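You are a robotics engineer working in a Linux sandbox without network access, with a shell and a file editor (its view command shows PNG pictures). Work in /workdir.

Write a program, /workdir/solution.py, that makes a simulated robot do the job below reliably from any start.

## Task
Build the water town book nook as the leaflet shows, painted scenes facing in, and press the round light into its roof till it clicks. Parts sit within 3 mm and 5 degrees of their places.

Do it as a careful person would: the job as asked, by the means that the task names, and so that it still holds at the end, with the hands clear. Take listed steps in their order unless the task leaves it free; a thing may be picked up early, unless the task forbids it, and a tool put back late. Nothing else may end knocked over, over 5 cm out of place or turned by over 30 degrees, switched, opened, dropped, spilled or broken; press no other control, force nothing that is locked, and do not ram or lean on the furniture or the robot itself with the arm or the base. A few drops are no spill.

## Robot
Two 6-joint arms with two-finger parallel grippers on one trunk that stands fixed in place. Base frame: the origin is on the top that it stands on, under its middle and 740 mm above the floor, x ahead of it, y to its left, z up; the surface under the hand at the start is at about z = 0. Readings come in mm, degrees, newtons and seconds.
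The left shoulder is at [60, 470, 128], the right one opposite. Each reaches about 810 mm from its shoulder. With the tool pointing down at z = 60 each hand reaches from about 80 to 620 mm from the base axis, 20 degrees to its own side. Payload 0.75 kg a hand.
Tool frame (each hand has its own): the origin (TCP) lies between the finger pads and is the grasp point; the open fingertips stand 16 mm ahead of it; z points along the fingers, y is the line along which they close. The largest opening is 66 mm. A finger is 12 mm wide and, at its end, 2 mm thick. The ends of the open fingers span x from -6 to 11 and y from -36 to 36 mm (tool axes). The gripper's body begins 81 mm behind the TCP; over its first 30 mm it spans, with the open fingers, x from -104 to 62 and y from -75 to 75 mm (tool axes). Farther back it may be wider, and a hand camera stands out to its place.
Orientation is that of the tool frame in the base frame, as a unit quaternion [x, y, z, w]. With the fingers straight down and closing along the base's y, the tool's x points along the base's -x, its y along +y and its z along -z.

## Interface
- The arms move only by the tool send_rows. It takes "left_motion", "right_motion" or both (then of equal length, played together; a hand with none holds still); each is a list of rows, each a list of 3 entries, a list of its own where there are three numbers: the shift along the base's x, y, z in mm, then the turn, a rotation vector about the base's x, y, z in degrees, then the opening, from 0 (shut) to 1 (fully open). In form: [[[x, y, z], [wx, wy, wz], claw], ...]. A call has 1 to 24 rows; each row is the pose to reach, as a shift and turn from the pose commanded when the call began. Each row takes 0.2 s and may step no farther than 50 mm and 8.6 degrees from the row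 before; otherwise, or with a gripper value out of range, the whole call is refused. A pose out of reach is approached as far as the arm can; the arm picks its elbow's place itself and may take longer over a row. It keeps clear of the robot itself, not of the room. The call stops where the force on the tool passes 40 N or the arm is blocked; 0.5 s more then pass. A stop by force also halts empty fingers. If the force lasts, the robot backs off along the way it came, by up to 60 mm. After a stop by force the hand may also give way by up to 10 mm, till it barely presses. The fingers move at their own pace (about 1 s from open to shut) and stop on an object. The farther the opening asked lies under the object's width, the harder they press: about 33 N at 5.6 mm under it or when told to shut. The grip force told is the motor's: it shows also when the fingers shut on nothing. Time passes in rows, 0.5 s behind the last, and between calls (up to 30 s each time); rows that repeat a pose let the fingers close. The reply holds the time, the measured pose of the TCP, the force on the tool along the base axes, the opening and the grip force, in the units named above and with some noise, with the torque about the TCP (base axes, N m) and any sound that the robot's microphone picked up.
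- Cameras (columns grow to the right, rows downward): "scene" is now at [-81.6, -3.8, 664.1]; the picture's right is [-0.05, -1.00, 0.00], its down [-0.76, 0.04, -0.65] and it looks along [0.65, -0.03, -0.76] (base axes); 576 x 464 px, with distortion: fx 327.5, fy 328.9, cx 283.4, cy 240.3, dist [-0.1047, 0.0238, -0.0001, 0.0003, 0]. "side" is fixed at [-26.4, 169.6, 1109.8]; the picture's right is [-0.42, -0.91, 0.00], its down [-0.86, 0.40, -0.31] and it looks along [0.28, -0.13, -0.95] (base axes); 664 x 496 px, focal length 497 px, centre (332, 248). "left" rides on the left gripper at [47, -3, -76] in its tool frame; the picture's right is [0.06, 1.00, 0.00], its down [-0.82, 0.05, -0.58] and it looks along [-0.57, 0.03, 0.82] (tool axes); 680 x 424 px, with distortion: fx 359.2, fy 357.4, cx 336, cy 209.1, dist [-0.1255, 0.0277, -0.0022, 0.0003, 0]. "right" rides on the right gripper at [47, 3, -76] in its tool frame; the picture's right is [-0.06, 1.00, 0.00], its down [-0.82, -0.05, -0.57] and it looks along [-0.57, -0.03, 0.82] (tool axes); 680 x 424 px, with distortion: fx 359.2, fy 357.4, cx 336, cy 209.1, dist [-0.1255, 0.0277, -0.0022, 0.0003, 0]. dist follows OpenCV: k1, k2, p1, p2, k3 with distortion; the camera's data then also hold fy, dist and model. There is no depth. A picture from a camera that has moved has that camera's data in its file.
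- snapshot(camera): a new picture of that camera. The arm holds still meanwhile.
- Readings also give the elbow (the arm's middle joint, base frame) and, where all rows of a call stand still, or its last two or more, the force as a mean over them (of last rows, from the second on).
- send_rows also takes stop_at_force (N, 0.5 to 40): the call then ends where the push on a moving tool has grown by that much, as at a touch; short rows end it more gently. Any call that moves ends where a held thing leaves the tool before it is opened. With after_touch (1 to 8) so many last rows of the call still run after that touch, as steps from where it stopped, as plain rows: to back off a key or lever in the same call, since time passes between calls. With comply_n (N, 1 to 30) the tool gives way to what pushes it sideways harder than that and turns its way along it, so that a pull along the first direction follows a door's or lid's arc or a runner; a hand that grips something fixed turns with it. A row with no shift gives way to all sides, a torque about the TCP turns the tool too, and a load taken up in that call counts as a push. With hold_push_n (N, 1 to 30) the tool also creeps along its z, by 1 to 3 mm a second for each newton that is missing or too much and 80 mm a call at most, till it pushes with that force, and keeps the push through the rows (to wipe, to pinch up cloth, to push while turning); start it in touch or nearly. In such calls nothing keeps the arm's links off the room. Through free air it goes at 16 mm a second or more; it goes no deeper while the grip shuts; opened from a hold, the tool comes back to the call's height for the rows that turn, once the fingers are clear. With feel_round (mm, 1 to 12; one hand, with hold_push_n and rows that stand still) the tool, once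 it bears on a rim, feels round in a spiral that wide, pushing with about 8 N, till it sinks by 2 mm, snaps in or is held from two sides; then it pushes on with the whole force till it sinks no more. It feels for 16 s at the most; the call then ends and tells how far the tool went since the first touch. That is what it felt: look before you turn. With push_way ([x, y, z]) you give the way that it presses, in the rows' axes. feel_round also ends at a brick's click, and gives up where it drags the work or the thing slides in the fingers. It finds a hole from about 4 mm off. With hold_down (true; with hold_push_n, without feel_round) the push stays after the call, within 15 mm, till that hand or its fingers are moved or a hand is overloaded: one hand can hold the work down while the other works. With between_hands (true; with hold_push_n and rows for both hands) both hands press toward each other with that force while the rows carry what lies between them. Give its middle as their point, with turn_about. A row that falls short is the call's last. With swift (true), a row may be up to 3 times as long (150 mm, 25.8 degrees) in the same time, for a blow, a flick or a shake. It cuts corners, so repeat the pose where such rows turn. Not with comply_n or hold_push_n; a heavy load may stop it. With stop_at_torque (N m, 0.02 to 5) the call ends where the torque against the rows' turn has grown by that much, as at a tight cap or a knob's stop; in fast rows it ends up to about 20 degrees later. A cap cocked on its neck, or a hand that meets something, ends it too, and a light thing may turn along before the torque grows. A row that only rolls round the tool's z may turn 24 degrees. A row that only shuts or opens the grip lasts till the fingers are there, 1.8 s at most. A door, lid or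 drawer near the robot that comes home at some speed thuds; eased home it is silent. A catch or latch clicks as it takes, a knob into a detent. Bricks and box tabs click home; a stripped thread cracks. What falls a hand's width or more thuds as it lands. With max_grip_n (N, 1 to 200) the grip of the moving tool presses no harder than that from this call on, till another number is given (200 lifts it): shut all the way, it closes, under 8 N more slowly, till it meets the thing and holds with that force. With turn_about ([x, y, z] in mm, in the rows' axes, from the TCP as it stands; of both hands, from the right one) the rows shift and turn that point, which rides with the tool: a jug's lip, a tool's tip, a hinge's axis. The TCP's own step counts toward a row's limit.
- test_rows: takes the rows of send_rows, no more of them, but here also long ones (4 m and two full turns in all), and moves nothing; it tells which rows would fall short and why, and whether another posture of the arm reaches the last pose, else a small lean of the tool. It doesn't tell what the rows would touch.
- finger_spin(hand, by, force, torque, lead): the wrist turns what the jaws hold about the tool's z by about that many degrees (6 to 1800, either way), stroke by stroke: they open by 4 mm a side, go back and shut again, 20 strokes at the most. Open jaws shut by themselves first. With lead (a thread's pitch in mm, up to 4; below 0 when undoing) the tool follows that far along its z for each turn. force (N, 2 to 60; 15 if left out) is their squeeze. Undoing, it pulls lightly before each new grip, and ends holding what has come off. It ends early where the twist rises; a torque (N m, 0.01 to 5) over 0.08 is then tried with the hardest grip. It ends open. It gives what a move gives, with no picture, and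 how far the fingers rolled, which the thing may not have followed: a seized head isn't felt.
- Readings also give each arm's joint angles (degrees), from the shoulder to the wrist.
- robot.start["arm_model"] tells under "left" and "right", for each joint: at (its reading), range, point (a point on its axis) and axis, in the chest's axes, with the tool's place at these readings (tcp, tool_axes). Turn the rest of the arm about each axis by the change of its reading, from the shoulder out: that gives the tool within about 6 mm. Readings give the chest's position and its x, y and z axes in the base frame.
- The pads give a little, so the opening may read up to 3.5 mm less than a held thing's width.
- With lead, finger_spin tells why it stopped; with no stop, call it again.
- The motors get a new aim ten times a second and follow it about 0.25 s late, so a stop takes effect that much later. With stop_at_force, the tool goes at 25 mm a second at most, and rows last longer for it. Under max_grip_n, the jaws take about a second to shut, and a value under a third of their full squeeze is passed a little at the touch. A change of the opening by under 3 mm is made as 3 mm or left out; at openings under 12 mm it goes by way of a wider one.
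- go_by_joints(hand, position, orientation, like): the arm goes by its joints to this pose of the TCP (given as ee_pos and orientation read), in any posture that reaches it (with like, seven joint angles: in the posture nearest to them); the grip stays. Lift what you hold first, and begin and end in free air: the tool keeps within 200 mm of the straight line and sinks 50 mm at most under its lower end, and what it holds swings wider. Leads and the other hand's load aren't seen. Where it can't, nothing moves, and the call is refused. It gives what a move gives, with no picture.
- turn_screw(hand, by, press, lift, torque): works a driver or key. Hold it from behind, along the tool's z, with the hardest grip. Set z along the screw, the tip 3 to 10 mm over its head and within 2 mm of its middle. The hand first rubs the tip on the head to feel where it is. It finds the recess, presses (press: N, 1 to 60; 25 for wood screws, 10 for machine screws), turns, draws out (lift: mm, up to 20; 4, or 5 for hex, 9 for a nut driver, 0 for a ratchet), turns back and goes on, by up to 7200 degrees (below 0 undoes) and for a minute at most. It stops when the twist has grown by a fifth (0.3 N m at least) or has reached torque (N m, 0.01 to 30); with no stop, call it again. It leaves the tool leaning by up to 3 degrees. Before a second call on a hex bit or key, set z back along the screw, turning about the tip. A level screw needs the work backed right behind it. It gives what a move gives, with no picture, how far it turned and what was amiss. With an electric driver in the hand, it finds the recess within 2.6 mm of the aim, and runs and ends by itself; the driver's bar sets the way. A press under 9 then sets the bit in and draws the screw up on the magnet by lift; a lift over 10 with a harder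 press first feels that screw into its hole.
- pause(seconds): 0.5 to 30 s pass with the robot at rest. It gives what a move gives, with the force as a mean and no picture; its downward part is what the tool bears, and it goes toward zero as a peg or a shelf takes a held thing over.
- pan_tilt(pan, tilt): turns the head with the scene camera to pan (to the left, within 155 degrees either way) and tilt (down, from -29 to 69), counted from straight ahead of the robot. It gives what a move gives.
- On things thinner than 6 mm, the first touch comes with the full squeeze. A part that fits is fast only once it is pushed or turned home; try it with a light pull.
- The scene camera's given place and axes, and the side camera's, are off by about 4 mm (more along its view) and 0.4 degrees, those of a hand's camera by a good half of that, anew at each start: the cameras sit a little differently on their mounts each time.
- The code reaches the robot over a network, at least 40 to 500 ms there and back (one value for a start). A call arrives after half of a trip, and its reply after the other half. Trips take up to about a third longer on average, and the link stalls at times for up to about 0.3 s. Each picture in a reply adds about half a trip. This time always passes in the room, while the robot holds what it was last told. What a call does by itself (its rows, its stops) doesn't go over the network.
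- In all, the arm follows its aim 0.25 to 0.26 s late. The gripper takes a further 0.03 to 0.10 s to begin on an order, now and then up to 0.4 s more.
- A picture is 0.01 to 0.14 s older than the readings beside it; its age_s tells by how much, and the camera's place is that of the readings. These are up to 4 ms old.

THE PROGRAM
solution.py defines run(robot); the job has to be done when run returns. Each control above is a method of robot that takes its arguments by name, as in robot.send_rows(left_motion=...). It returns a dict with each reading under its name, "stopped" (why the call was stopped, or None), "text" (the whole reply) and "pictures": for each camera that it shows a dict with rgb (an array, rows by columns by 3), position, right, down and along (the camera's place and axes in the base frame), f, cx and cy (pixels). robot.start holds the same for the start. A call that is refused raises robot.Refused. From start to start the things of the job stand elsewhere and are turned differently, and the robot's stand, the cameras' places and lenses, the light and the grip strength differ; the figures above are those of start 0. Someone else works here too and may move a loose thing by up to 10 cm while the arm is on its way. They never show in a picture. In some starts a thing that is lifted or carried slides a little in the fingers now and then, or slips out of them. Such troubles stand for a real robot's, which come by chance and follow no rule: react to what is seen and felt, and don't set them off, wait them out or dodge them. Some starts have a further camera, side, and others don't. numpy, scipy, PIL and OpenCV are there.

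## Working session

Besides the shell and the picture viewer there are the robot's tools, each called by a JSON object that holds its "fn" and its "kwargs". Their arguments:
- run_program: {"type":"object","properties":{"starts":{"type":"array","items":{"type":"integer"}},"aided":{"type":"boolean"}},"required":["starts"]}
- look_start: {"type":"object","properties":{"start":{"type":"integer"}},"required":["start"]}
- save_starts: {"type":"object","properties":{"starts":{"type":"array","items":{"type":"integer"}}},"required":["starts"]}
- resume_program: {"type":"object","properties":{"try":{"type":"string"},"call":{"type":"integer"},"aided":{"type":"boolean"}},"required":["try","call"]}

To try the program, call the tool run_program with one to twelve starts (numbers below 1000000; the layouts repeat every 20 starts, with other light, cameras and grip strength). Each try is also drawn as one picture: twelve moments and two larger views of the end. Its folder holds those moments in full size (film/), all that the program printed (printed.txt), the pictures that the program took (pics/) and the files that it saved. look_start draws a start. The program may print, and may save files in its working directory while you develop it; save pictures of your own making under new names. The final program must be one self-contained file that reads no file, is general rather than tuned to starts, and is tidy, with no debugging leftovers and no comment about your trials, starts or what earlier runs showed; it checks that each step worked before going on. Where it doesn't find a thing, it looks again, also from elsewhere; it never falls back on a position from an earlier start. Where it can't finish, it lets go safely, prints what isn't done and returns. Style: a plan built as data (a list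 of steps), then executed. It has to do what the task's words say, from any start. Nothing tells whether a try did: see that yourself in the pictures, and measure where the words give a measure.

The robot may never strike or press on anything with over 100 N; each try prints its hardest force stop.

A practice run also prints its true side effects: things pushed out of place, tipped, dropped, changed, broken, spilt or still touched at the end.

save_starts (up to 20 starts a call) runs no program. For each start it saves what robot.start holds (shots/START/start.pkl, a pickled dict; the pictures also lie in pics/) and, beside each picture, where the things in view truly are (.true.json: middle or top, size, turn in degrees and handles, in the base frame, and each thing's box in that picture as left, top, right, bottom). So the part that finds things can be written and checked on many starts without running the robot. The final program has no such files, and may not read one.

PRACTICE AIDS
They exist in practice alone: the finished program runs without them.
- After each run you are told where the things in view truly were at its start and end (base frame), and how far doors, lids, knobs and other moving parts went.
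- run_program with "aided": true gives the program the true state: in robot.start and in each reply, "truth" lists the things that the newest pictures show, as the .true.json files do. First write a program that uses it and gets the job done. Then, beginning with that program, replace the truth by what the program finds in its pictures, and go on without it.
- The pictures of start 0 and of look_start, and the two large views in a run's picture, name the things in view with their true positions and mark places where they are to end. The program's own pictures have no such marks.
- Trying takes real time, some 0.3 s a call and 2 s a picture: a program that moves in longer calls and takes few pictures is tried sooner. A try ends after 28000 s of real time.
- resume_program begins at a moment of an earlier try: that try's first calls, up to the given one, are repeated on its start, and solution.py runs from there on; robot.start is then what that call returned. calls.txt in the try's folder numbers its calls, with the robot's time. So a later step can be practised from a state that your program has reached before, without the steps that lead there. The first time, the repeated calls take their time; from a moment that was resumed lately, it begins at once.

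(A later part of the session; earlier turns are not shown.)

```bash
cd /workdir && cat src/e_vision.py src/f_body.py src/g_room.py
```

```text
# ------------------------------------------------------------------ pictures

GRAZING = 0.12  # a face that is seen at a flatter slope than this hardly shows


def look_up(image, pixels):
    """Values of an image at an array of (column, row) places."""
    places = np.ascontiguousarray(pixels, np.float32).reshape(len(pixels), -1, 2)
    values = cv2.remap(image, places, None, cv2.INTER_LINEAR, borderMode=cv2.BORDER_CONSTANT)
    return values.reshape(pixels.shape[:-1] + image.shape[2:])


def likeness(seen, paints):
    """From 0 to 1: may these colours be those paints, somewhere between shaded and lit?"""
    lit, shaded = COLOURS[paints, 0], COLOURS[paints, 1]
    share = np.clip((seen.sum(-1) - shaded.sum(-1)) / (lit - shaded).sum(-1), 0, 1)
    paint = shaded + share[..., None] * (lit - shaded)
    light = (seen * paint).sum(-1) / (paint * paint).sum(-1) + 1e-3
    tint = np.linalg.norm(seen - light[..., None] * paint, axis=-1) / (np.linalg.norm(seen, axis=-1) + 0.15)
    return np.where(paints == PAINT["any"], 1, 1 / (1 + (tint / 0.09) ** 2 + (np.log(light) / 0.4) ** 2) ** 2)


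class Picture:
    """A picture with its lens distortion taken out, and the camera's pose as read."""

    def __init__(self, data, gain=(1, 1, 1)):
        height, width = data["rgb"].shape[:2]
        self.focal = float(data["f"])
        self.centre = np.array([data["cx"] + 36, data["cy"] + 20])
        self.size = np.array([width + 72, height + 40])
        lens = np.array([[self.focal, 0, data["cx"]], [0, data.get("fy", self.focal), data["cy"]], [0, 0, 1]])
        plain = np.array([[self.focal, 0, self.centre[0]], [0, self.focal, self.centre[1]], [0, 0, 1]])
        maps = cv2.initUndistortRectifyMap(lens, np.array(data.get("dist", np.zeros(5)), float), None,
                                           plain, tuple(self.size.tolist()), cv2.CV_32FC1)
        self.rgb = cv2.remap(np.ascontiguousarray(data["rgb"], np.uint8), *maps, cv2.INTER_CUBIC,
                             borderMode=cv2.BORDER_REPLICATE)
        self.valid = ((maps[0] > 3) & (maps[0] < width - 4) & (maps[1] > 3) & (maps[1] < height - 4))
        self.valid[[0, -1]] = self.valid[:, [0, -1]] = False
        axes = np.array([data["right"], data["down"], data["along"]], float).T
        self.read = frame(Rotation.from_matrix(axes).as_matrix(), data["position"])
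        self.balance(gain)

    def balance(self, gain):
        self.colours = cv2.GaussianBlur(self.rgb * (np.array(gain, np.float32) / 255), (0, 0), 0.8)

    def pixels(self, points):
        """Where points, given in the camera's frame, appear."""
        return self.focal * points[..., :2] / np.maximum(points[..., 2:], 1) + self.centre

    def shows(self, pixels):
        column, row = np.moveaxis(np.clip(np.rint(pixels), 0, self.size - 1).astype(int), -1, 0)
        return self.valid[row, column]


class Edges:
    """The edge points of a shape that a camera sees, with their normals in the picture."""

    def __init__(self, picture, shape, pose, screens=(), most=500):
        """pose leads from the shape to the camera; screens are (shape, pose, swell) in the way."""
        eye = inv(pose)[:3, 3]
        facing = np.einsum("nj,nkj->nk", unit(eye - shape.points), shape.faces)
        front, back = facing.max(1), facing.min(1)
        index = np.flatnonzero(np.where(shape.marked, front > 0.2, (front > 0) & ((back <= 0) | shape.sharp)))
        points = apply(pose, shape.points[index])
        index = index[(points[:, 2] > 20) & picture.shows(picture.pixels(points))]
        thinning = max(1, round(len(index) / most / 1.5))
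        index = index[::thinning]
        index = index[~shape.hides(eye, shape.points[index], -0.2)]
        for screen, screen_pose, swell in screens:
            into = inv(screen_pose)
            index = index[~screen.hides(into[:3, 3], apply(into @ pose, shape.points[index]), swell)]
        main, marked = facing[index].argmax(1), shape.marked[index]
        fold = (back[index] > 0) & ~marked
        self.points = apply(pose, shape.points[index])
        broad = shape.widths[index] * facing[index] * picture.focal / self.points[:, 2:] > 4
        grazed = shape.sharp[index, None] & (facing[index] > 0) & (facing[index] < GRAZING)
        colours = np.where(broad & ~grazed, shape.colours[index], PAINT["any"])
        self.inside = np.choose(main, colours.T)
        self.outside = np.where(marked | fold, np.choose(1 - main, colours.T), PAINT["any"])
        self.crease = fold & (shape.colours[index, 0] == shape.colours[index, 1]) | grazed.any(1)
        self.pixels = picture.pixels(self.points)
        run = picture.pixels(self.points + 0.1 * shape.along[index] @ pose[:3, :3].T) - self.pixels
        normals = unit(run[:, ::-1] * (1, -1))
        within = np.where(fold[:, None], shape.points[index] - shape.faces[index, 1 - main], shape.within[index])
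        inward = picture.pixels(apply(pose, within)) - self.pixels
        self.normals = normals * np.where((inward * normals).sum(1) > 0, -1, 1)[:, None]
        self.weight = (np.minimum(10 * np.linalg.norm(run, axis=1) * shape.length[index] * thinning, 12)
                       * np.where(self.crease, 0.35, 1))
        x, y, z = self.points.T
        self.lever = picture.focal / z[:, None] * np.c_[
            self.normals, -(self.normals[:, 0] * x + self.normals[:, 1] * y) / z]

    def __len__(self):
        return len(self.points)

    def evidence(self, picture, reach):
        """Along each normal: the offsets of the steps in colour, and how well each suits this edge."""
        steps = np.arange(-reach - 3, reach + 4)
        places = self.pixels[:, None] + steps[:, None] * self.normals[:, None]
        side = 1.2 * self.normals[:, None, ::-1] * (1, -1)
        before, after = look_up(picture.colours, places - side), look_up(picture.colours, places + side)
        seen = (before + after + look_up(picture.colours, places)) / 3
        slope = np.linalg.norm(seen[:, 2:] - seen[:, :-2], axis=-1)
        low, here, high = slope[:, 1:-3], slope[:, 2:-2], slope[:, 3:-1]
        askew = np.linalg.norm(after - before, axis=-1)[:, 3:-3]
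        inner, outer = (seen[:, :-6] + seen[:, 1:-5]) / 2, (seen[:, 6:] + seen[:, 5:-1]) / 2
        floor = 0.02 + 0.025 * np.linalg.norm(inner + outer, axis=-1)
        strength = here**2 / (here**2 + floor**2 + 3 * askew**2) * ((here >= low) & (here > high))
        strength *= 0.03 + 0.97 * likeness(inner, self.inside[:, None])
        strength *= 0.03 + 0.97 * likeness(outer, self.outside[:, None])
        strength *= picture.shows(places[:, 3:-3])
        offsets = steps[3:-3] + np.clip(0.5 * (high - low) / np.maximum(2 * here - low - high, 1e-6), -0.5, 0.5)
        best = np.argsort(-strength, axis=1)[:, :5]
        return np.take_along_axis(offsets, best, 1), np.take_along_axis(strength, best, 1)


# ------------------------------------------------------------------ fitting shapes to pictures

class Unknown:
    """A pose to be found, with a first guess and how far that may be off (own axes; mm, degrees)."""

    def __init__(self, pose, mm=None, degrees=None, spread=None):
        self.pose, self.guess = pose.copy(), pose.copy()
        if spread is None:
            spread = np.diag(np.r_[np.broadcast_to(mm, 3), np.broadcast_to(degrees, 3) * DEG] ** 2)
        self.doubt = self.spread = spread


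def links_of(links):
    """The pose at the end of a row of poses, and the pose of each unknown among them."""
    pose, places = np.eye(4), []
    for link in links:
        pose = pose @ (link.pose if isinstance(link, Unknown) else link)
        if isinstance(link, Unknown):
            places.append((link, pose))
    return pose, places


def slopes_of(links, points, ways, unknowns):
    """How far points that ride on a row of poses go along given ways, as the unknowns change."""
    slopes = np.zeros((len(points), len(unknowns), 6))
    for unknown, pose in links_of(links)[1]:
        if unknown in unknowns:
            slopes[:, unknowns.index(unknown)] += np.c_[
                ways @ pose[:3, :3], np.cross(points - pose[:3, 3], ways) @ pose[:3, :3]]
    return slopes.reshape(len(points), 6 * len(unknowns))


def firmness_of(unknowns):
    return block_diag(*(np.linalg.inv(unknown.doubt) for unknown in unknowns))


@dataclass
class Sight:
    """One shape in one picture. Camera, shape and screens each lie at the end of a row of poses."""
    picture: Picture
    camera: list
    shape: Shape
    links: list
    screens: list = field(default_factory=list)
    match: float = 0.0
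    length: float = 0.0

    def edges(self, most=500):
        back = inv(links_of(self.camera)[0])
        screens = [(shape, back @ links_of(links)[0], swell) for shape, links, swell in self.screens]
        return Edges(self.picture, self.shape, back @ links_of(self.links)[0], screens, most)

    def slopes(self, edges, unknowns):
        """How each edge point moves along its normal as the unknowns change."""
        camera = links_of(self.camera)[0]
        points, ways = apply(camera, edges.points), edges.lever @ camera[:3, :3].T
        return slopes_of(self.links, points, ways, unknowns) - slopes_of(self.camera, points, ways, unknowns)

    def firmness(self, unknowns):
        """What this sight can be expected to tell of the unknowns."""
        edges = self.edges(120)
        slopes = self.slopes(edges, unknowns)
        return slopes.T @ (slopes * (edges.weight * ~edges.crease)[:, None]) / 16


def fit(sights, unknowns, reaches=(10, 4, 3)):
    """Moves the unknowns till the shapes' edges lie on those of the pictures. Returns how much speaks for the result."""
    size, firmness = 6 * len(unknowns), firmness_of(unknowns)
    for reach in reaches:
        found = [(sight, sight.edges()) for sight in sights]
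        for sight in sights:
            sight.match = sight.length = 0.0
        found = [(sight, edges) for sight, edges in found if len(edges)]
        if not found:
            return 0.0
        slopes = np.vstack([sight.slopes(edges, unknowns) for sight, edges in found])
        weight = np.concatenate([edges.weight for _, edges in found]) / 8
        offsets, strength = map(np.vstack, zip(*(edges.evidence(sight.picture, reach) for sight, edges in found)))
        drift = np.concatenate([as_six(inv(unknown.guess) @ unknown.pose) for unknown in unknowns])

        def settle(change, widths):
            for width in widths:
                miss = offsets - (slopes @ change)[:, None]
                chance = strength * np.exp(-0.5 * (miss / width) ** 2)
                total = chance.sum(1)
                trust = weight * total / (total + 0.12) / (0.25 + 0.5 * width**2)
                pull = (chance * miss).sum(1) / (total + 1e-9)
                normal = slopes.T @ (trust[:, None] * slopes) + firmness
                change = change + np.linalg.solve(normal, slopes.T @ (trust * pull) - firmness @ (drift + change))
            close = (strength * np.exp(-0.5 * (offsets - (slopes @ change)[:, None]) ** 2)).max(1)
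            worth = 3 * weight @ close - 0.5 * (drift + change) @ firmness @ (drift + change)
            return worth, change, normal, close

        trials = [settle(np.zeros(size), np.geomspace(reach / 2.5, 0.9, 8))]
        if reach > 5:
            scatter = np.linalg.inv(firmness + slopes.T @ slopes / len(slopes) * 8 / reach**2)
            starts = RNG.multivariate_normal(np.zeros(size), scatter, 300, method="eigh")
            some = slice(None, None, max(1, len(slopes) // 250))
            miss = offsets[some] - (starts @ slopes[some].T)[..., None]
            promise = (strength[some] / (1 + (miss / 2) ** 2)).max(-1) @ weight[some]
            trials += [settle(starts[k], np.geomspace(2.2, 0.9, 7)) for k in np.argsort(-promise)[:6]]
        _, change, normal, close = max(trials, key=lambda trial: trial[0])
        spread = np.linalg.inv(normal)
        for k, unknown in enumerate(unknowns):
            unknown.pose = unknown.pose @ nudge(change[6 * k:6 * k + 6])
            unknown.spread = spread[6 * k:6 * k + 6, 6 * k:6 * k + 6]
        for (sight, edges), part in zip(found, np.split(close, np.cumsum([len(e) for _, e in found])[:-1])):
            counted = edges.weight * ~edges.crease
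            sight.length = counted.sum()
            sight.match = counted @ np.minimum(part / 0.5, 1) / max(sight.length, 1e-9)
    return weight @ (close - 0.25)


def match_of(sights):
    """The share of the edges that were found, in all these sights."""
    return sum(sight.match * sight.length for sight in sights) / (sum(sight.length for sight in sights) + 30)


def slide(sight, span, stride=2):
    """Searches the picture around a sight for its outline: (agreement, shift in pixels)."""
    edges = sight.edges(90)
    if len(edges) < 8:
        return 0.0, np.zeros(2)
    steps = np.arange(-span, span + 1, stride)
    shifts = np.stack(np.meshgrid(steps, steps), -1).reshape(-1, 2)
    keep = ~edges.crease
    places = edges.pixels[keep, None] + shifts
    across = (1 + 0.8 * stride) * edges.normals[keep, None]
    inner, outer = look_up(sight.picture.colours, places - across), look_up(sight.picture.colours, places + across)
    step = ((inner - outer) ** 2).sum(-1)
    agree = (0.25 + 0.75 * step / (step + 0.01)) * likeness(inner, edges.inside[keep, None])
    agree *= likeness(outer, edges.outside[keep, None])
    score = edges.weight[keep] @ agree / edges.weight[keep].sum()
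    return score.max(), shifts[score.argmax()].astype(float)


# ------------------------------------------------------------------ the robot's body

FULL_OPENING, FINGER_TIP, PAD_MIDDLE = 66, 16, 2.7
FINGER = np.array([(16, -2.4, 7.8, 0, 2), (-60, -23.2, 25.5, 4, 26)])  # z, then from and to in x and y
PALM = Shape([(block((-26, 30), 150, (-113, -81)), "finger"), (block(60, 62, (-215, -113)), "finger"),
              (block((-104, -26), 48, (-138, -92)), "finger"), (block((30, 62), 22, (-100, -64)), "finger")], spacing=50)
FOREARM_SHAPE = Shape([(block(56, 84, (-30, FOREARM + 20)), "finger")], spacing=50)
UPPER_ARM_SHAPE = Shape([(block((-30, 30), 90, (0, 300)), "finger"), (block((-30, 85), 90, (270, 330)), "finger")],
                        spacing=50)
FOOT = Shape([(turned([(105, -128), (105, -105), (70, -55), (70, 25)], 12), "finger")], spacing=50)
MAST = Shape([(turned([(62, 0), (62, 60), (45, 90)], 12, (-10, 0)), "finger"),
              (block((-130, 25), 70, (0, 600)), "finger")], spacing=50)
PALM_BALLS = np.array([(x, y, -97, 22) for x in (-10, 14) for y in (-58, -29, 0, 29, 58)]
                      + [(-82, 0, -112, 34), (-48, 0, -125, 28), (47, 0, -82, 20)]
                      + [(0, 0, z, 42) for z in (-135, -168, -200)], float)
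FOREARM_BALLS = np.array([(0, 0, z, 45) for z in range(0, 280, 45)], float)


@functools.cache
def finger_shape(opening):
    """Both fingers, at an opening in whole millimetres."""
    base = (-81, -23.2, 20, 4, 26)
    shape = Shape([(np.vstack([block((back, front), side * (opening / 2 + np.array([inner, outer])), (z, z))
                               for z, back, front, inner, outer in [*FINGER, base]]), "finger")
                   for side in (-1, 1)], spacing=3)
    shape.sharp[:] = False
    return shape


@functools.cache
def finger_balls(opening):
    """Balls (centre, radius) that fill the fingers, in the tool's frame."""
    balls = []
    for z in (15, 12, 8, 3, -3, -10, -18, -28, -40, -54, -70):
        back, front, inner, outer = (np.interp(z, FINGER[::-1, 0], FINGER[::-1, k]) for k in range(1, 5))
        radius = (outer - inner) / 2
        balls += [(x, side * (opening / 2 + inner + radius), z, radius * 1.1)
                  for x in np.linspace(back + 0.7 * radius, front - 0.7 * radius, 3) for side in (-1, 1)]
    return np.array(balls)


@functools.cache
def cover(shape):
    """Points all over a shape."""
    axes = [np.linspace(-half, half, 1 + 2 * int(np.ceil(half / 14))) for half in shape.half]
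    grid = np.stack(np.meshgrid(*axes), -1).reshape(-1, 3) + shape.middle
    points = np.vstack([shape.points, grid[shape.depths(grid).min(1) < 0.1]])
    points = points[np.argsort(-np.linalg.norm(points - shape.middle, axis=1))]
    return points[np.unique(np.round(points / 9), axis=0, return_index=True)[1]]


def load_balls(shape, hold):
    """Balls that cover a held shape; hold is its pose in the tool's frame."""
    return np.c_[apply(hold, cover(shape)), np.ones(len(cover(shape)))]


# ------------------------------------------------------------------ the room and ways through it

TABLE = ((40, 770), (-640, 640))
LEVERS = np.array([620, 560, 480, 230, 280, 140])  # how far a joint's turn moves the hand, at most
SAFE_HEIGHT = 125
WALL = Shape([(block((TABLE[0][1] + 20, 1200), 2400, (0, 1200)), "any")], spacing=500)
UNSEEN_TALL = Shape([(block((170, 900), 1300, (0, 178)), "any"), (block((540, 900), 1300, (0, 270)), "any")],
                    spacing=500)
UNSEEN_LOW = Shape([(block((130, 900), 1300, (0, 100)), "any")], spacing=500)


class Room:
    """All that is known to stand on the table."""

    def __init__(self):
        self.parts = kit()
        self.plinth = self.parts["plinth"]
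        self.board = board_shape()
        self.arms = {}
        self.searching, self.clicked = True, False

    def take_in(self, reply):
        for arm in self.arms.values():
            arm.take_in(reply)
        self.clicked |= any(sound in str(reply.get("heard")) for sound in ("snap", "click"))

    def things(self, without=()):
        """(shape, pose) of the board and of each part that is not in a hand."""
        things = [(part.shape, part.pose) for part in self.parts.values()
                  if part.pose is not None and part.state != "held" and part not in without]
        return things + [(self.board, self.plinth.pose)] * (self.plinth.pose is not None)

    def obstacles(self, arm, without=()):
        missing = [part.shape.half[2] for part in self.parts.values() if part.pose is None and part not in without]
        unseen = [UNSEEN_TALL if max(missing) > 60 else UNSEEN_LOW] if missing and self.searching else []
        fixed = [(shape, np.eye(4)) for shape in [WALL, MAST] + unseen]
        feet = [(FOOT, shift(*shoulder)) for shoulder in SHOULDERS.values()]
        return self.things(without) + fixed + feet + arm.other.body()

    def floor(self, points):
        """The height of the plinth, the board or the table under some points."""
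        if self.plinth.pose is None:
            return np.full(np.shape(points)[:-1], BOARD_TOP)
        local = apply(inv(self.plinth.pose), points)
        over = [(np.abs(local - shape.middle) < shape.half)[..., :2].all(-1) for shape in (self.plinth.shape, self.board)]
        return np.select(over, (PLINTH_TOP, BOARD_TOP))

    def put_down(self, shape, pose):
        """The pose moved up or down till the shape touches what is under it."""
        corners = apply(pose, shape.corners)
        return shift(z=(self.floor(corners) - corners[:, 2]).max()) @ pose


def clearance(obstacles, centres, radii, care=30):
    """For each set of balls, the least distance to the table and the obstacles, up to care."""
    points, radii = centres.reshape(-1, 3), np.tile(radii, len(centres))
    room = np.minimum(points[:, 2] - radii, care)
    if len(points):
        low, high = (points - radii[:, None]).min(0) - care, (points + radii[:, None]).max(0) + care
        for shape, pose in obstacles:
            middle, half = apply(pose, shape.middle), np.abs(pose[:3, :3]) @ shape.half
            if (middle + half > low).all() and (middle - half < high).all():
                room = np.minimum(room, shape.distances(apply(inv(pose), points), radii + room) - radii)
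    return room.reshape(centres.shape[:2]).min(1, initial=care)


def carry(poses, balls):
    """The centres of balls that ride on each of some poses."""
    return balls[:, :3] @ poses[:, :3, :3].swapaxes(1, 2) + poses[:, None, :3, 3]


def straight(start, end, step):
    """Joint angles from one posture to another, so that the hand moves by about a step at most."""
    count = int(np.linalg.norm((end - start) * LEVERS) / step) + 1
    return np.linspace(start, end, count + 1)


def route(arm, goal, margin):
    """Postures that lead the arm to the goal, clear of everything and high where it can; or None."""
    obstacles, ends = arm.room.obstacles(arm), np.array([arm.joints, goal])
    at_ends = np.minimum(arm.clearance(ends, obstacles, care=margin), margin) - 1.5

    def needed(joints):
        away = np.linalg.norm((joints[:, None] - ends) * LEVERS, axis=-1)
        return np.minimum((at_ends + 0.12 * np.maximum(away - 15, 0)).min(1), margin - 0.1)

    def lifted(tool):
        inward = unit((arm.shoulder - tool[:3, 3]) * (1, 1, 0))
        return [shift(*(up * UP + back * way)) @ tool for up in (0, 35, 80, 140, 210)
                for back, way in ((0, inward), (60, -tool[:3, 2]), (70, inward), (160, inward)) if up or back]

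    nodes = np.vstack([ends, arm.solve(np.array([pose for tool in arm.tool(ends) for pose in lifted(tool)]))])
    for count in (25, 120, 300):
        share = RNG.uniform(size=(count, 1))
        spare = share * ends[0] + (1 - share) * ends[1] + RNG.normal(size=(count, 6)) * count**0.5 * 2 * DEG
        spare[:, 1] -= RNG.uniform(0, 40, count) * DEG
        nodes = np.vstack([nodes, spare])
        usable = joint_room(nodes) > 0
        usable[usable] = arm.clearance(nodes[usable], obstacles, care=margin) > needed(nodes[usable])
        usable[:2] = True
        nodes = nodes[usable]
        lowest = arm.lowest(nodes)
        places = arm.tool(nodes)[:, :2, 3]
        sweep = np.linalg.norm(places[:, None] - places, axis=-1) + 80 * np.abs(nodes[:, None] - nodes)[..., 3:].sum(-1)
        cost = (70 + np.linalg.norm((nodes[:, None] - nodes) * LEVERS, axis=-1)
                + sweep * np.maximum(SAFE_HEIGHT - np.minimum(lowest[:, None], lowest), 0) / 20)
        free = set()
        for _ in range(2 * count):
            lengths, before = dijkstra(cost, indices=1, return_predecessors=True)
            if np.isinf(lengths[0]):
                break
            way = [0]
            while way[-1] != 1:
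                way.append(before[way[-1]])
            for a, b in zip(way, way[1:]):
                steps = straight(nodes[a], nodes[b], 0.7 * margin)
                if (a, b) not in free and (arm.clearance(steps, obstacles, care=margin) < needed(steps)).any():
                    cost[a, b] = cost[b, a] = np.inf
                    break
                free.add((a, b))
            else:
                return nodes[way]
    return None
```

```bash
cd /workdir && cat src/h_arm.py src/i_eyes.py
```

```text
# ------------------------------------------------------------------ the arms

SHOULDERS = {"left": np.array([60.0, 470, 128]), "right": np.array([60.0, -470, 128])}
MOUNTS = {"left": nudge([46.6, -3, -76, *np.radians([-28.11, -26.45, 83.65])]),
          "right": nudge([46.6, 3, -76, *np.radians([-26.85, -28.52, 90.22])])}
FRICTION = np.array([0.24, 0.15, 0.22, 0.1, 0.1, 0.31]) * DEG  # how far each joint trails its aim
DRAG = np.array([0, 0.065, 0.065, 0, 0, 0]) * DEG  # and how much farther for each N m of the arm's own weight
DROOP = np.array([0, 0.14, 0.16, 0.6, 0.33, 0]) * DEG  # how far it gives under each N m of that weight
SCATTER = np.array([0.07, 0.12, 0.12, 0, 0, 0.15]) * DEG  # how much less sure its angle is when it has moved
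STIFFNESS = np.array([43, 265, 227, 78, 37, 10])  # N m for a radian


def weight_on_joints(joints):
    """About the torque (N m) with which the arm's own weight turns each joint."""
    upper, fore, link, tool = chain(np.zeros(3), joints)
    elbow, wrist = fore[..., :3, 3], link[..., :3, 3]
    hand = 0.009 * 100 * tool[..., :3, 2]
    lower = hand + 0.013 * (wrist - elbow)
    whole = lower + 0.021 * elbow
    return np.stack([(np.cross(moment, -UP) * axis).sum(-1) for moment, axis in (
        (0 * hand, UP), (whole, upper[..., :3, 1]), (lower, fore[..., :3, 1]),
        (hand, fore[..., :3, 2]), (hand, link[..., :3, 1]), (0 * hand, UP))], -1)


class Calibration:
    """How an arm truly stands for given readings, learnt from what its camera sees.

    The values are the joints' offsets, the shoulder's shift, the camera's slip on its mount,
    and how far the joints give under weight.
    """
    DOUBT = np.r_[np.array([1, 0.6, 0.6, 2.2, 2.2, 2.2]) * DEG, 8, 6, 1.2, 2, 2, 2.5,
                  np.array([0.3, 0.3, 0.3, 0.05, 0.08, 0.4]) * DEG]
    NOISE = np.diag(np.r_[np.full(3, 0.5), np.full(3, 0.12 * DEG)] ** 2)

    def __init__(self, hand):
        self.hand = hand
        self.values, self.spread = np.zeros(len(self.DOUBT)), np.diag(self.DOUBT**2)
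        self.seen, self.mount_seen = [], None

    def offsets(self, read, values=None):
        values = self.values if values is None else values
        return values[:6] + weight_on_joints(read) * values[[15, 15, 16, 17, 17, 17]]

    def shoulder(self, values=None):
        return SHOULDERS[self.hand] + (self.values if values is None else values)[6:9]

    def mount(self, values=None):
        return MOUNTS[self.hand] @ nudge((self.values if values is None else values)[9:15])

    def camera(self, read, values=None):
        return chain(self.shoulder(values), read + self.offsets(read, values))[3] @ self.mount(values)

    def misses(self, read, cameras):
        """How the cameras lie off those that the values give, and how that changes with each value."""
        def miss(values):
            off = np.linalg.inv(cameras) @ self.camera(read, values)
            return np.c_[off[:, :3, 3], Rotation.from_matrix(off[:, :3, :3]).as_rotvec()]

        here, steps = miss(self.values), 0.01 * self.DOUBT
        return here, np.stack([miss(self.values + step) - here for step in np.diag(steps)], -1) / steps

    def doubt(self, reads):
        """How far the camera may be off, for each of some readings."""
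        slopes = self.misses(reads, self.camera(reads))[1]
        return slopes @ self.spread @ slopes.swapaxes(1, 2) + self.NOISE

    def learn(self, read=None, camera=None):
        """Takes in a camera pose that was found at these readings."""
        if camera is not None:
            self.seen.append((read, camera.pose, np.linalg.inv(camera.spread + self.NOISE)))
        for _ in range(3):
            normal, pull = np.diag(self.DOUBT**-2), -self.values / self.DOUBT**2
            if self.mount_seen is not None:
                slip, firmness = self.mount_seen
                normal[9:15, 9:15] += firmness
                pull[9:15] += firmness @ (slip - self.values[9:15])
            if self.seen:
                reads, cameras, firmness = map(np.array, zip(*self.seen))
                misses, slopes = self.misses(reads, cameras)
                firmness /= 1 + np.einsum("ni,nij,nj->n", misses, firmness, misses)[:, None, None] / 25
                normal += np.einsum("nia,nij,njb->ab", slopes, firmness, slopes)
                pull -= np.einsum("nia,nij,nj->a", slopes, firmness, misses)
            self.spread = np.linalg.inv(normal)
            self.values = self.values + self.spread @ pull


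class Arm:
    """One arm. Joint angles and poses are the true ones, unless they are called read or aimed."""

    def __init__(self, robot, hand, room):
        self.robot, self.hand, self.room = robot, hand, room
        self.calibration = Calibration(hand)
        self.trim = np.zeros(6)  # what the last moves showed the aim to lack
        self.adrift = True  # whether the aim is only guessed
        self.claw, self.load, self.hold = 1.0, None, None
        self.take_in(robot.start)
        self.aim = chain(SHOULDERS[hand], self.read)[3]
        room.arms[hand] = self

    # What the arm is like

    @property
    def other(self):
        return self.room.arms[OTHER[self.hand]]

    @property
    def shoulder(self):
        return self.calibration.shoulder()

    @property
    def joints(self):
        return self.read + self.calibration.offsets(self.read)

    @property
    def pose(self):
        return self.tool(self.joints)

    def tool(self, joints):
        return chain(self.shoulder, joints)[3]

    def solve(self, tools):
        return solve_joints(self.shoulder, tools)

    def levers(self, point):
        """How a point on the tool shifts and turns as each joint turns."""
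        upper, fore, link, tool = chain(self.shoulder, self.joints)[:, :3]
        axes = np.array([UP, upper[:, 1], fore[:, 1], fore[:, 2], link[:, 1], tool[:, 2]])
        pivots = np.array([upper, upper, fore, link, link, link])[..., 3]
        return np.c_[np.cross(axes, point - pivots), axes].T

    def body(self, joints=None):
        """(shape, pose) of the arm's links and of what it holds."""
        upper, fore, _, tool = chain(self.shoulder, self.joints if joints is None else joints)
        body = [(UPPER_ARM_SHAPE, upper), (FOREARM_SHAPE, fore), (PALM, tool),
                (finger_shape(round(self.opening)), tool)]
        return body + ([(self.load.shape, tool @ self.hold)] if self.load else [])

    def balls(self):
        load = [load_balls(self.load.shape, self.hold)] if self.load else []
        return np.vstack([PALM_BALLS, finger_balls(round(self.opening))] + load)

    def lowest(self, joints):
        balls = self.balls()
        return (carry(self.tool(joints), balls)[..., 2] - balls[:, 3]).min(1)

    def clearance(self, joints, obstacles, care, balls=None):
        """The room left in each posture, for the forearm and the whole hand or some of its balls."""
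        _, fore, _, tool = chain(self.shoulder, joints)
        balls = self.balls() if balls is None else balls
        centres = np.concatenate([carry(tool, balls), carry(fore, FOREARM_BALLS)], axis=1)
        room = clearance(obstacles, centres, np.r_[balls[:, 3], FOREARM_BALLS[:, 3]], care)
        outer = carry(np.linalg.inv(fore) @ tool, PALM_BALLS[:-3])
        outer[..., 2] = np.maximum(outer[..., 2] - FOREARM + 20, 0)
        folded = (np.linalg.norm(outer, axis=-1) - PALM_BALLS[:-3, 3]).min(1) < 36
        return np.where(folded, -1, room)

    # Readings

    def take_in(self, reply):
        reading = frame(Rotation.from_quat(reply[f"{self.hand}_orientation"]).as_matrix(),
                        reply[f"{self.hand}_ee_pos"])
        self.read = solve_joints(SHOULDERS[self.hand], reading)
        self.angles = reply[f"{self.hand}_joint angles"]
        self.opening = reply[f"{self.hand}_gripper_width"]

    # Moving

    def aimed(self, joints, way):
        """The joint angles to aim at, so that soft joints going that way come to rest at these."""
        read = joints - self.calibration.offsets(joints)
        weight = weight_on_joints(read)
        return read - DROOP * weight + (FRICTION + DRAG * np.abs(weight)) * way + self.trim

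    def call(self, control, **arguments):
        try:
            reply = control(**arguments)
        except self.robot.Refused as refusal:
            raise Trouble(f"the {self.hand} arm refused: {refusal}") from refusal
        self.room.take_in(reply)
        return reply

    def send(self, aims):
        """Plays a row of aimed joint angles."""
        if np.isnan(aims).any():
            raise Trouble(f"the {self.hand} arm does not reach that far")
        poses = list(chain(SHOULDERS[self.hand], np.array(aims))[3])
        rows, last = [], self.aim
        for pose in poses:
            mm, degrees = gap(last, pose)
            count = int(max(mm / 46, degrees / 8)) + 1
            rows += [blend(last, pose, (k + 1) / count) for k in range(count)]
            last = pose
        for first in range(0, len(rows), 24):
            some = rows[first:first + 24]
            motion = [[(pose[:3, 3] - self.aim[:3, 3]).tolist(),
                       Rotation.from_matrix(pose[:3, :3] @ self.aim[:3, :3].T).as_rotvec(degrees=True).tolist(),
                       self.claw] for pose in some]
            reply = self.call(self.robot.send_rows, **{f"{self.hand}_motion": motion})
            self.aim = some[-1]
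            if reply["stopped"]:
                self.aim, self.adrift = chain(SHOULDERS[self.hand], self.aimed(self.joints, 0))[3], True
                raise Stopped(f"the {self.hand} arm stopped: {reply['stopped']}")

    def restart(self):
        """Gives the arm a whole new aim where it stands, so that the aim is known again."""
        aim = chain(SHOULDERS[self.hand], self.aimed(self.joints, 0))[3]
        self.call(self.robot.go_by_joints, hand=self.hand, position=aim[:3, 3].tolist(), like=self.angles,
                  orientation=Rotation.from_matrix(aim[:3, :3]).as_quat().tolist())
        self.aim, self.adrift = aim, False

    def follow(self, path, rest=2):
        """Moves through a row of postures, the first of which is where the arm stands."""
        aims, way = [], np.zeros(6)
        for before, joints in zip(path, path[1:]):
            way = np.clip(way + (joints - before) / (0.05 * DEG), -1, 1)
            aims.append(self.aimed(joints, way))
        self.send(aims + aims[-1:] * rest)

    def margin(self):
        """The room to keep on the way: more while the arm is not yet calibrated."""
        return 20 + 22 / (1 + len(self.calibration.seen) ** 2)

    def travel(self, goal):
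        """Goes to a posture by a free route."""
        corners = route(self, goal, self.margin())
        if corners is None:
            raise Trouble(f"the {self.hand} arm finds no free way")
        self.take_route(corners)

    def take_route(self, corners):
        path, self.trim = [corners[0]], np.zeros(6)
        for start, end in zip(corners, corners[1:]):
            (mm, degrees), swing = gap(*self.tool(np.array([start, end]))), np.abs(end - start).max() / DEG
            count = int(max(mm / 36, degrees / 6.5, swing / 6.5, np.linalg.norm((end - start) * LEVERS) / 60)) + 2
            share = np.linspace(0, 1, count + 1)[1:, None]
            path += list(start + (share - 0.1 * np.sin(2 * np.pi * share)) * (end - start))
        self.follow(np.array(path), rest=3)

    def line(self, start, end, step=8):
        """Joint angles along the straight line between two poses of the tool."""
        mm, degrees = gap(start, end)
        shares = np.linspace(0, 1, int(max(mm / step, 4 * degrees / step)) + 2)
        return self.solve(np.array([frame(blend(start, end, share)[:3, :3],
                                          start[:3, 3] + share * (end - start)[:3, 3]) for share in shares]))

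    def glide(self, goal, step=12, rest=2):
        """Moves the tool straight to a pose, by a step a row."""
        path = self.line(self.pose, goal, step)
        if joint_room(path).min() < -4 or np.abs(np.diff(path, axis=0)).max() > 40 * DEG:
            raise Trouble(f"the {self.hand} arm cannot go straight there")
        self.follow(path, rest)

    def wait(self, seconds=0.5):
        self.call(self.robot.pause, seconds=seconds)

    def stay(self, rows=3):
        self.send([solve_joints(SHOULDERS[self.hand], self.aim)] * rows)

    def open_to(self, width):
        self.claw = float(np.clip(width / FULL_OPENING, 0, 1))
        self.stay()

    def miss(self, goal, point):
        """The shift of a point on the tool, and the turn, that would bring the tool to a pose."""
        move = goal @ inv(self.pose)
        return np.r_[apply(move, point) - point, as_six(move)[3:]]

    def ease(self, aim, rows):
        """Shifts the aim little by little."""
        self.send(list(np.linspace(solve_joints(SHOULDERS[self.hand], self.aim), aim, rows + 1)[1:]) + [aim] * 2)

    def steer(self, goal, point, weights, free=True):
        """One small move towards a pose, with no more joints than it takes. In free air it corrects the trim."""
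        levers, miss = weights[:, None] * self.levers(point), weights * self.miss(goal, point)

        def outcome(used):
            change = np.linalg.lstsq(levers * used, miss, rcond=1e-4)[0] * used
            return ((levers @ change - miss) ** 2).sum() + ((levers * SCATTER * used) ** 2).sum(), change

        _, change = min(map(outcome, itertools.product((0, 1), repeat=6)), key=lambda one: one[0])
        joints = self.joints + change
        self.ease(self.aimed(joints, np.sign(change)), int(np.linalg.norm(levers @ change) / 3) + 1)
        if free:
            self.trim += np.clip(0.35 * (joints - self.joints) * (change != 0), -0.2 * DEG, 0.2 * DEG)

    def settle(self, goal, point, weights, within, tries=4, free=True):
        """Steers till the tool stands at a pose. The point (in the tool's frame) is the one that matters."""
        for _ in range(tries):
            if np.linalg.norm(weights * self.miss(goal, apply(self.pose, point))) < within:
                break
            self.steer(goal, apply(self.pose, point), weights, free)

    def bear(self, point, newtons):
        """Presses straight down through a point, with no push to the side."""
        torques = -newtons * self.levers(point)[2] / 1000
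        self.ease(self.aimed(self.joints, np.where(np.abs(torques) > 0.5, np.sign(torques), 0)) + torques / STIFFNESS, 4)
# ------------------------------------------------------------------ looking

PAVING = np.array([(x, y, 0) for x in (-62, -25, -12, 20, 32, 66) for y in (-40, 40)], float)
CELL = 4


def probes(shape, pose):
    """Points in a shape that stands at this pose, and points close around it, on a few levels."""
    corners = apply(pose, shape.corners)
    low, high = corners.min(0), corners.max(0)
    points = RNG.uniform(low - 14, high + 14, (20000, 3))
    points[:, 2] = RNG.choice(np.linspace(low[2], high[2], 13)[1::2].round(), len(points))
    outside = shape.depths(apply(inv(pose), points)).min(1)
    return points[outside < -0.5][:160], points[(outside > 5) & (outside < 14)][:160]


class View:
    """A picture, the pose of its camera, and the robot's body as it stood then."""

    def __init__(self, room, name, picture, camera):
        self.room, self.name, self.picture, self.camera = room, name, picture, camera
        self.arm = room.arms.get(name)
        self.body = [(FOOT, [shift(*shoulder)], 0) for shoulder in SHOULDERS.values()]
        for arm in room.arms.values():
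            if arm is self.arm:
                self.read, self.fingers = arm.read, finger_shape(round(arm.opening))
                self.tool = [camera, inv(arm.calibration.mount())]
                self.body += [(shape, self.tool + [inv(arm.pose) @ pose], 1.5) for shape, pose in arm.body()[3:]]
            else:
                self.body += [(shape, [pose], 4) for shape, pose in arm.body()]
        self.paints = {}

    def screens(self, without):
        ground = (self.room.board, self.room.plinth.shape)
        things = [(shape, [pose], 0 if shape in ground else 1) for shape, pose in self.room.things()]
        return [screen for screen in things + self.body if screen[0] is not without]

    def sight(self, shape, links, piece=None):
        return Sight(self.picture, [self.camera], piece or shape, links, self.screens(shape))

    def pixels(self, points):
        return self.picture.pixels(apply(inv(self.camera.pose), points))

    def scale(self, point):
        """Pixels to a millimetre at this point."""
        return self.picture.focal / np.linalg.norm(point - self.camera.pose[:3, 3])

    def over_table(self):
        """At half size: which pixels have the table behind them."""
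        (width, height), centre = self.picture.size, self.picture.centre
        rays = np.dstack(np.meshgrid(np.arange(0, width, 2) - centre[0], np.arange(0, height, 2) - centre[1],
                                     self.picture.focal)) @ self.camera.pose[:3, :3].T
        ground = self.camera.pose[:2, 3] - rays[..., :2] * self.camera.pose[2, 3] / np.minimum(rays[..., 2:], -1)
        low, high = np.transpose(TABLE)
        return self.picture.valid[::2, ::2] & ((ground > low - 20) & (ground < high + 20)).all(-1)

    def likeness(self, paint):
        if paint not in self.paints:
            self.paints[paint] = likeness(self.picture.colours[::2, ::2], np.array(PAINT[paint])).astype(np.float32)
        return self.paints[paint]

    def painted(self, part):
        """At half size: where the picture shows a part's paints, and where it shows anything new on the table."""
        free = self.over_table.astype(np.float32)
        for shape, links, _ in self.screens(part.shape):
            pose = inv(self.camera.pose) @ links_of(links)[0]
            for corners in shape.solids * (shape is not self.room.board):
                corners = apply(pose, corners)
                if corners[:, 2].mean() > 5:
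                    outline = np.clip(self.picture.pixels(corners) / 2, -3000, 3000).round().astype(np.int32)
                    cv2.fillConvexPoly(free, cv2.convexHull(outline), 0)
        like = np.max([self.likeness(paint) for paint in part.keys], axis=0) ** 4
        plain = np.maximum(self.likeness("table"), self.likeness("board")) ** 4
        return np.dstack([free * like / (like + plain + 0.004), free])


class Eyes:
    """Takes pictures and finds the parts in them."""

    def __init__(self, robot, room):
        self.robot, self.room = robot, room
        self.gains, self.latest = {}, {}

    def take(self, name):
        data = self.robot.snapshot(camera=name)["pictures"][name]
        gain = self.gains.get(name, np.full(3, 170 / max(np.percentile(data["rgb"], 95), 1)))
        picture, arm = Picture(data, gain), self.room.arms.get(name)
        self.latest[name] = picture
        if arm is None:
            return View(self.room, name, picture, Unknown(picture.read, 4, 0.4))
        return self.imagine(arm, arm.joints[None])[0]

    def imagine(self, arm, postures):
        """Views from some postures of an arm, all with its latest picture."""
        cameras, doubts = arm.tool(postures) @ arm.calibration.mount(), arm.calibration.doubt(postures)
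        return [View(self.room, arm.hand, self.latest[arm.hand], Unknown(camera, spread=doubt))
                for camera, doubt in zip(cameras, doubts)]

    def balance(self, view):
        """Sets a camera's colours by the plinth's paving."""
        seen = look_up(view.picture.rgb, view.pixels(apply(self.room.plinth.pose, PAVING))[None])[0]
        lit = np.median(seen[np.argsort(seen.sum(1))[4:]], axis=0)
        self.gains[view.name] = np.array([179, 180, 174]) / np.maximum(lit, 20)
        view.picture.balance(self.gains[view.name])
        view.paints.clear()

    def orient(self, view):
        """Finds the camera's pose by the plinth. Tells whether that worked."""
        plinth, camera, focal = self.room.plinth, view.camera, view.picture.focal
        sight = view.sight(plinth.shape, [plinth.pose])
        doubt = np.sqrt(np.diag(camera.doubt))
        span = view.scale(plinth.pose[:3, 3]) * doubt[:2].max() + focal * doubt[3:5].max()
        if span > 8:
            right, down = slide(sight, int(2.5 * span), 3)[1] / focal
            camera.pose = camera.pose @ nudge([0, 0, 0, down, -right, 0])
        fit([sight], [camera], (18, 10, 6, 3, 3) if span > 4 else (8, 3, 3))
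        return sight.match > 0.55 and sight.length > 300

    def guesses(self, part, views):
        """Poses on the table in which a part would fill its paints in all the views, likeliest first."""
        grid = np.stack(np.meshgrid(np.arange(*TABLE[0], CELL), np.arange(*TABLE[1], CELL), [0.0]), -1)[:, :, 0]
        grid[..., 2] = self.room.floor(grid)
        maps, rim = [view.painted(part) for view in views], int(part.shape.radius / CELL) + 5

        @functools.cache
        def layer(height):
            points = (grid + height * UP).astype(np.float32)
            shown, seen = sum(look_up(image, view.pixels(points) / 2)
                              for view, image in zip(views, maps)).transpose(2, 0, 1)
            return np.pad((shown + 0.15) / (seen + 0.6), rim, "edge")

        def filled(points):
            cells = np.rint(points[:, :2] / CELL).astype(int) + rim
            return sum(layer(z)[y:y + grid.shape[0], x:x + grid.shape[1]]
                       for (x, y), z in zip(cells, points[:, 2])) / len(points)

        found = []
        for rest in part.rests:
            rest = shift(*-apply(rest, (part.sign or part.shape).middle) * (1, 1, 0)) @ rest
            rest = shift(z=-apply(rest, part.shape.corners)[:, 2].min()) @ rest
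            inner, outer = probes(part.sign or part.shape, rest)
            period = 360 / len(part.turns) if abs(rest[2, 2]) > 0.9 else 360
            abouts = np.arange(0, period, 6 if part.shape.radius > 80 else 15)
            scores = np.array([filled(apply(turn("z", about), inner)) - filled(apply(turn("z", about), outer))
                               for about in abouts])
            peaks = np.argwhere(scores == maximum_filter(scores, (5, 11, 11), mode=("wrap", "nearest", "nearest")))
            for k, row, column in peaks[np.argsort(-scores[tuple(peaks.T)])[:12]]:
                found.append((scores[k, row, column], shift(*grid[row, column]) @ turn("z", abouts[k]) @ rest))
        return sorted(found, key=lambda guess: -guess[0])

    def measure(self, part, pose, views, mm=(6, 6, 2), degrees=(4, 4, 8), reaches=(10, 5, 3)):
        """Fits a part to some views, whose cameras may give a little: (match, pose, sights)."""
        middle = apply(pose, part.shape.middle)
        unknown = Unknown(shift(*middle), mm, degrees)
        sights = [view.sight(part.shape, [unknown, shift(*-middle) @ pose]) for view in views]
        sights = [sight for sight in sights if len(sight.edges(40)) > 8]
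        for sight in sights:
            camera = sight.camera[0]
            sight.camera = [Unknown(camera.pose, spread=camera.spread)]
        fit(sights, [unknown] + [sight.camera[0] for sight in sights], reaches)
        return match_of(sights), unknown.pose @ shift(*-middle) @ pose, sights

    def roll(self, part, pose, views, doubt):
        """The pose of a round part, turned about its axis till its square peg fits the views best."""
        def tried(about):
            unknown = Unknown(turn("z", about), 0.8, (0.5, 0.5, 5))
            sights = [view.sight(part.shape, [pose, unknown], part.foot) for view in views]
            return fit(sights, [unknown], (4, 2, 2)), heading(unknown.pose)

        scores, abouts = np.transpose(list(map(tried, range(-45, 45, 9))))
        scores = 6 * scores - 0.5 * (abouts / doubt) ** 2
        return pose @ turn("z", np.angle(np.exp(scores - scores.max() + 4j * abouts * DEG).sum(), deg=True) / 4)

    def search(self, part, views):
        """The pose on the table that best explains the views, and how well: (match, pose)."""
        large = part.shape.radius > 80
        doubts = ((15, 15, 0.3), (0.3, 0.3, 6), (26, 12, 6, 3)) if large else ((6, 6, 3), (6, 6, 8), (12, 6, 3))

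        def tried(pose):
            match, pose, sights = self.measure(part, pose, views, *doubts)
            return sum((sight.match - 0.35) * sight.length for sight in sights), match, pose

        def filled(pose):
            points = probes(part.sign or part.shape, pose)[0][None]
            shown, seen = sum(look_up(view.painted(part), view.pixels(points) / 2)[0].sum(0) for view in views)
            return shown / (seen + 1)

        clips = [self.room.plinth.pose @ clip for clip in part.clips]
        if clips and max(fills := list(map(filled, clips))) > 0.35:
            _, match, pose = max((tried(clips[np.argmax(fills)] @ turn("z", about)) for about in (0, 180)),
                                 key=lambda one: one[0])
            if match > part.sure:
                return match, pose
        guesses, found = self.guesses(part, views), []
        for score, guess in guesses[:10]:
            if found and score < 0.9 * guesses[0][0] and max(match for _, match, _ in found) > part.sure:
                break
            found.append(tried(guess))
        _, _, pose = max(found, key=lambda one: one[0])
        if large:
            variants = [shift(y=share * part.shape.half[1]) for share in (-0.6, -0.3, 0.3, 0.6)] + [turn("z", 180)]
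            found += [tried(pose @ variant) for variant in variants]
        return max(found, key=lambda one: one[0])[1:]
```

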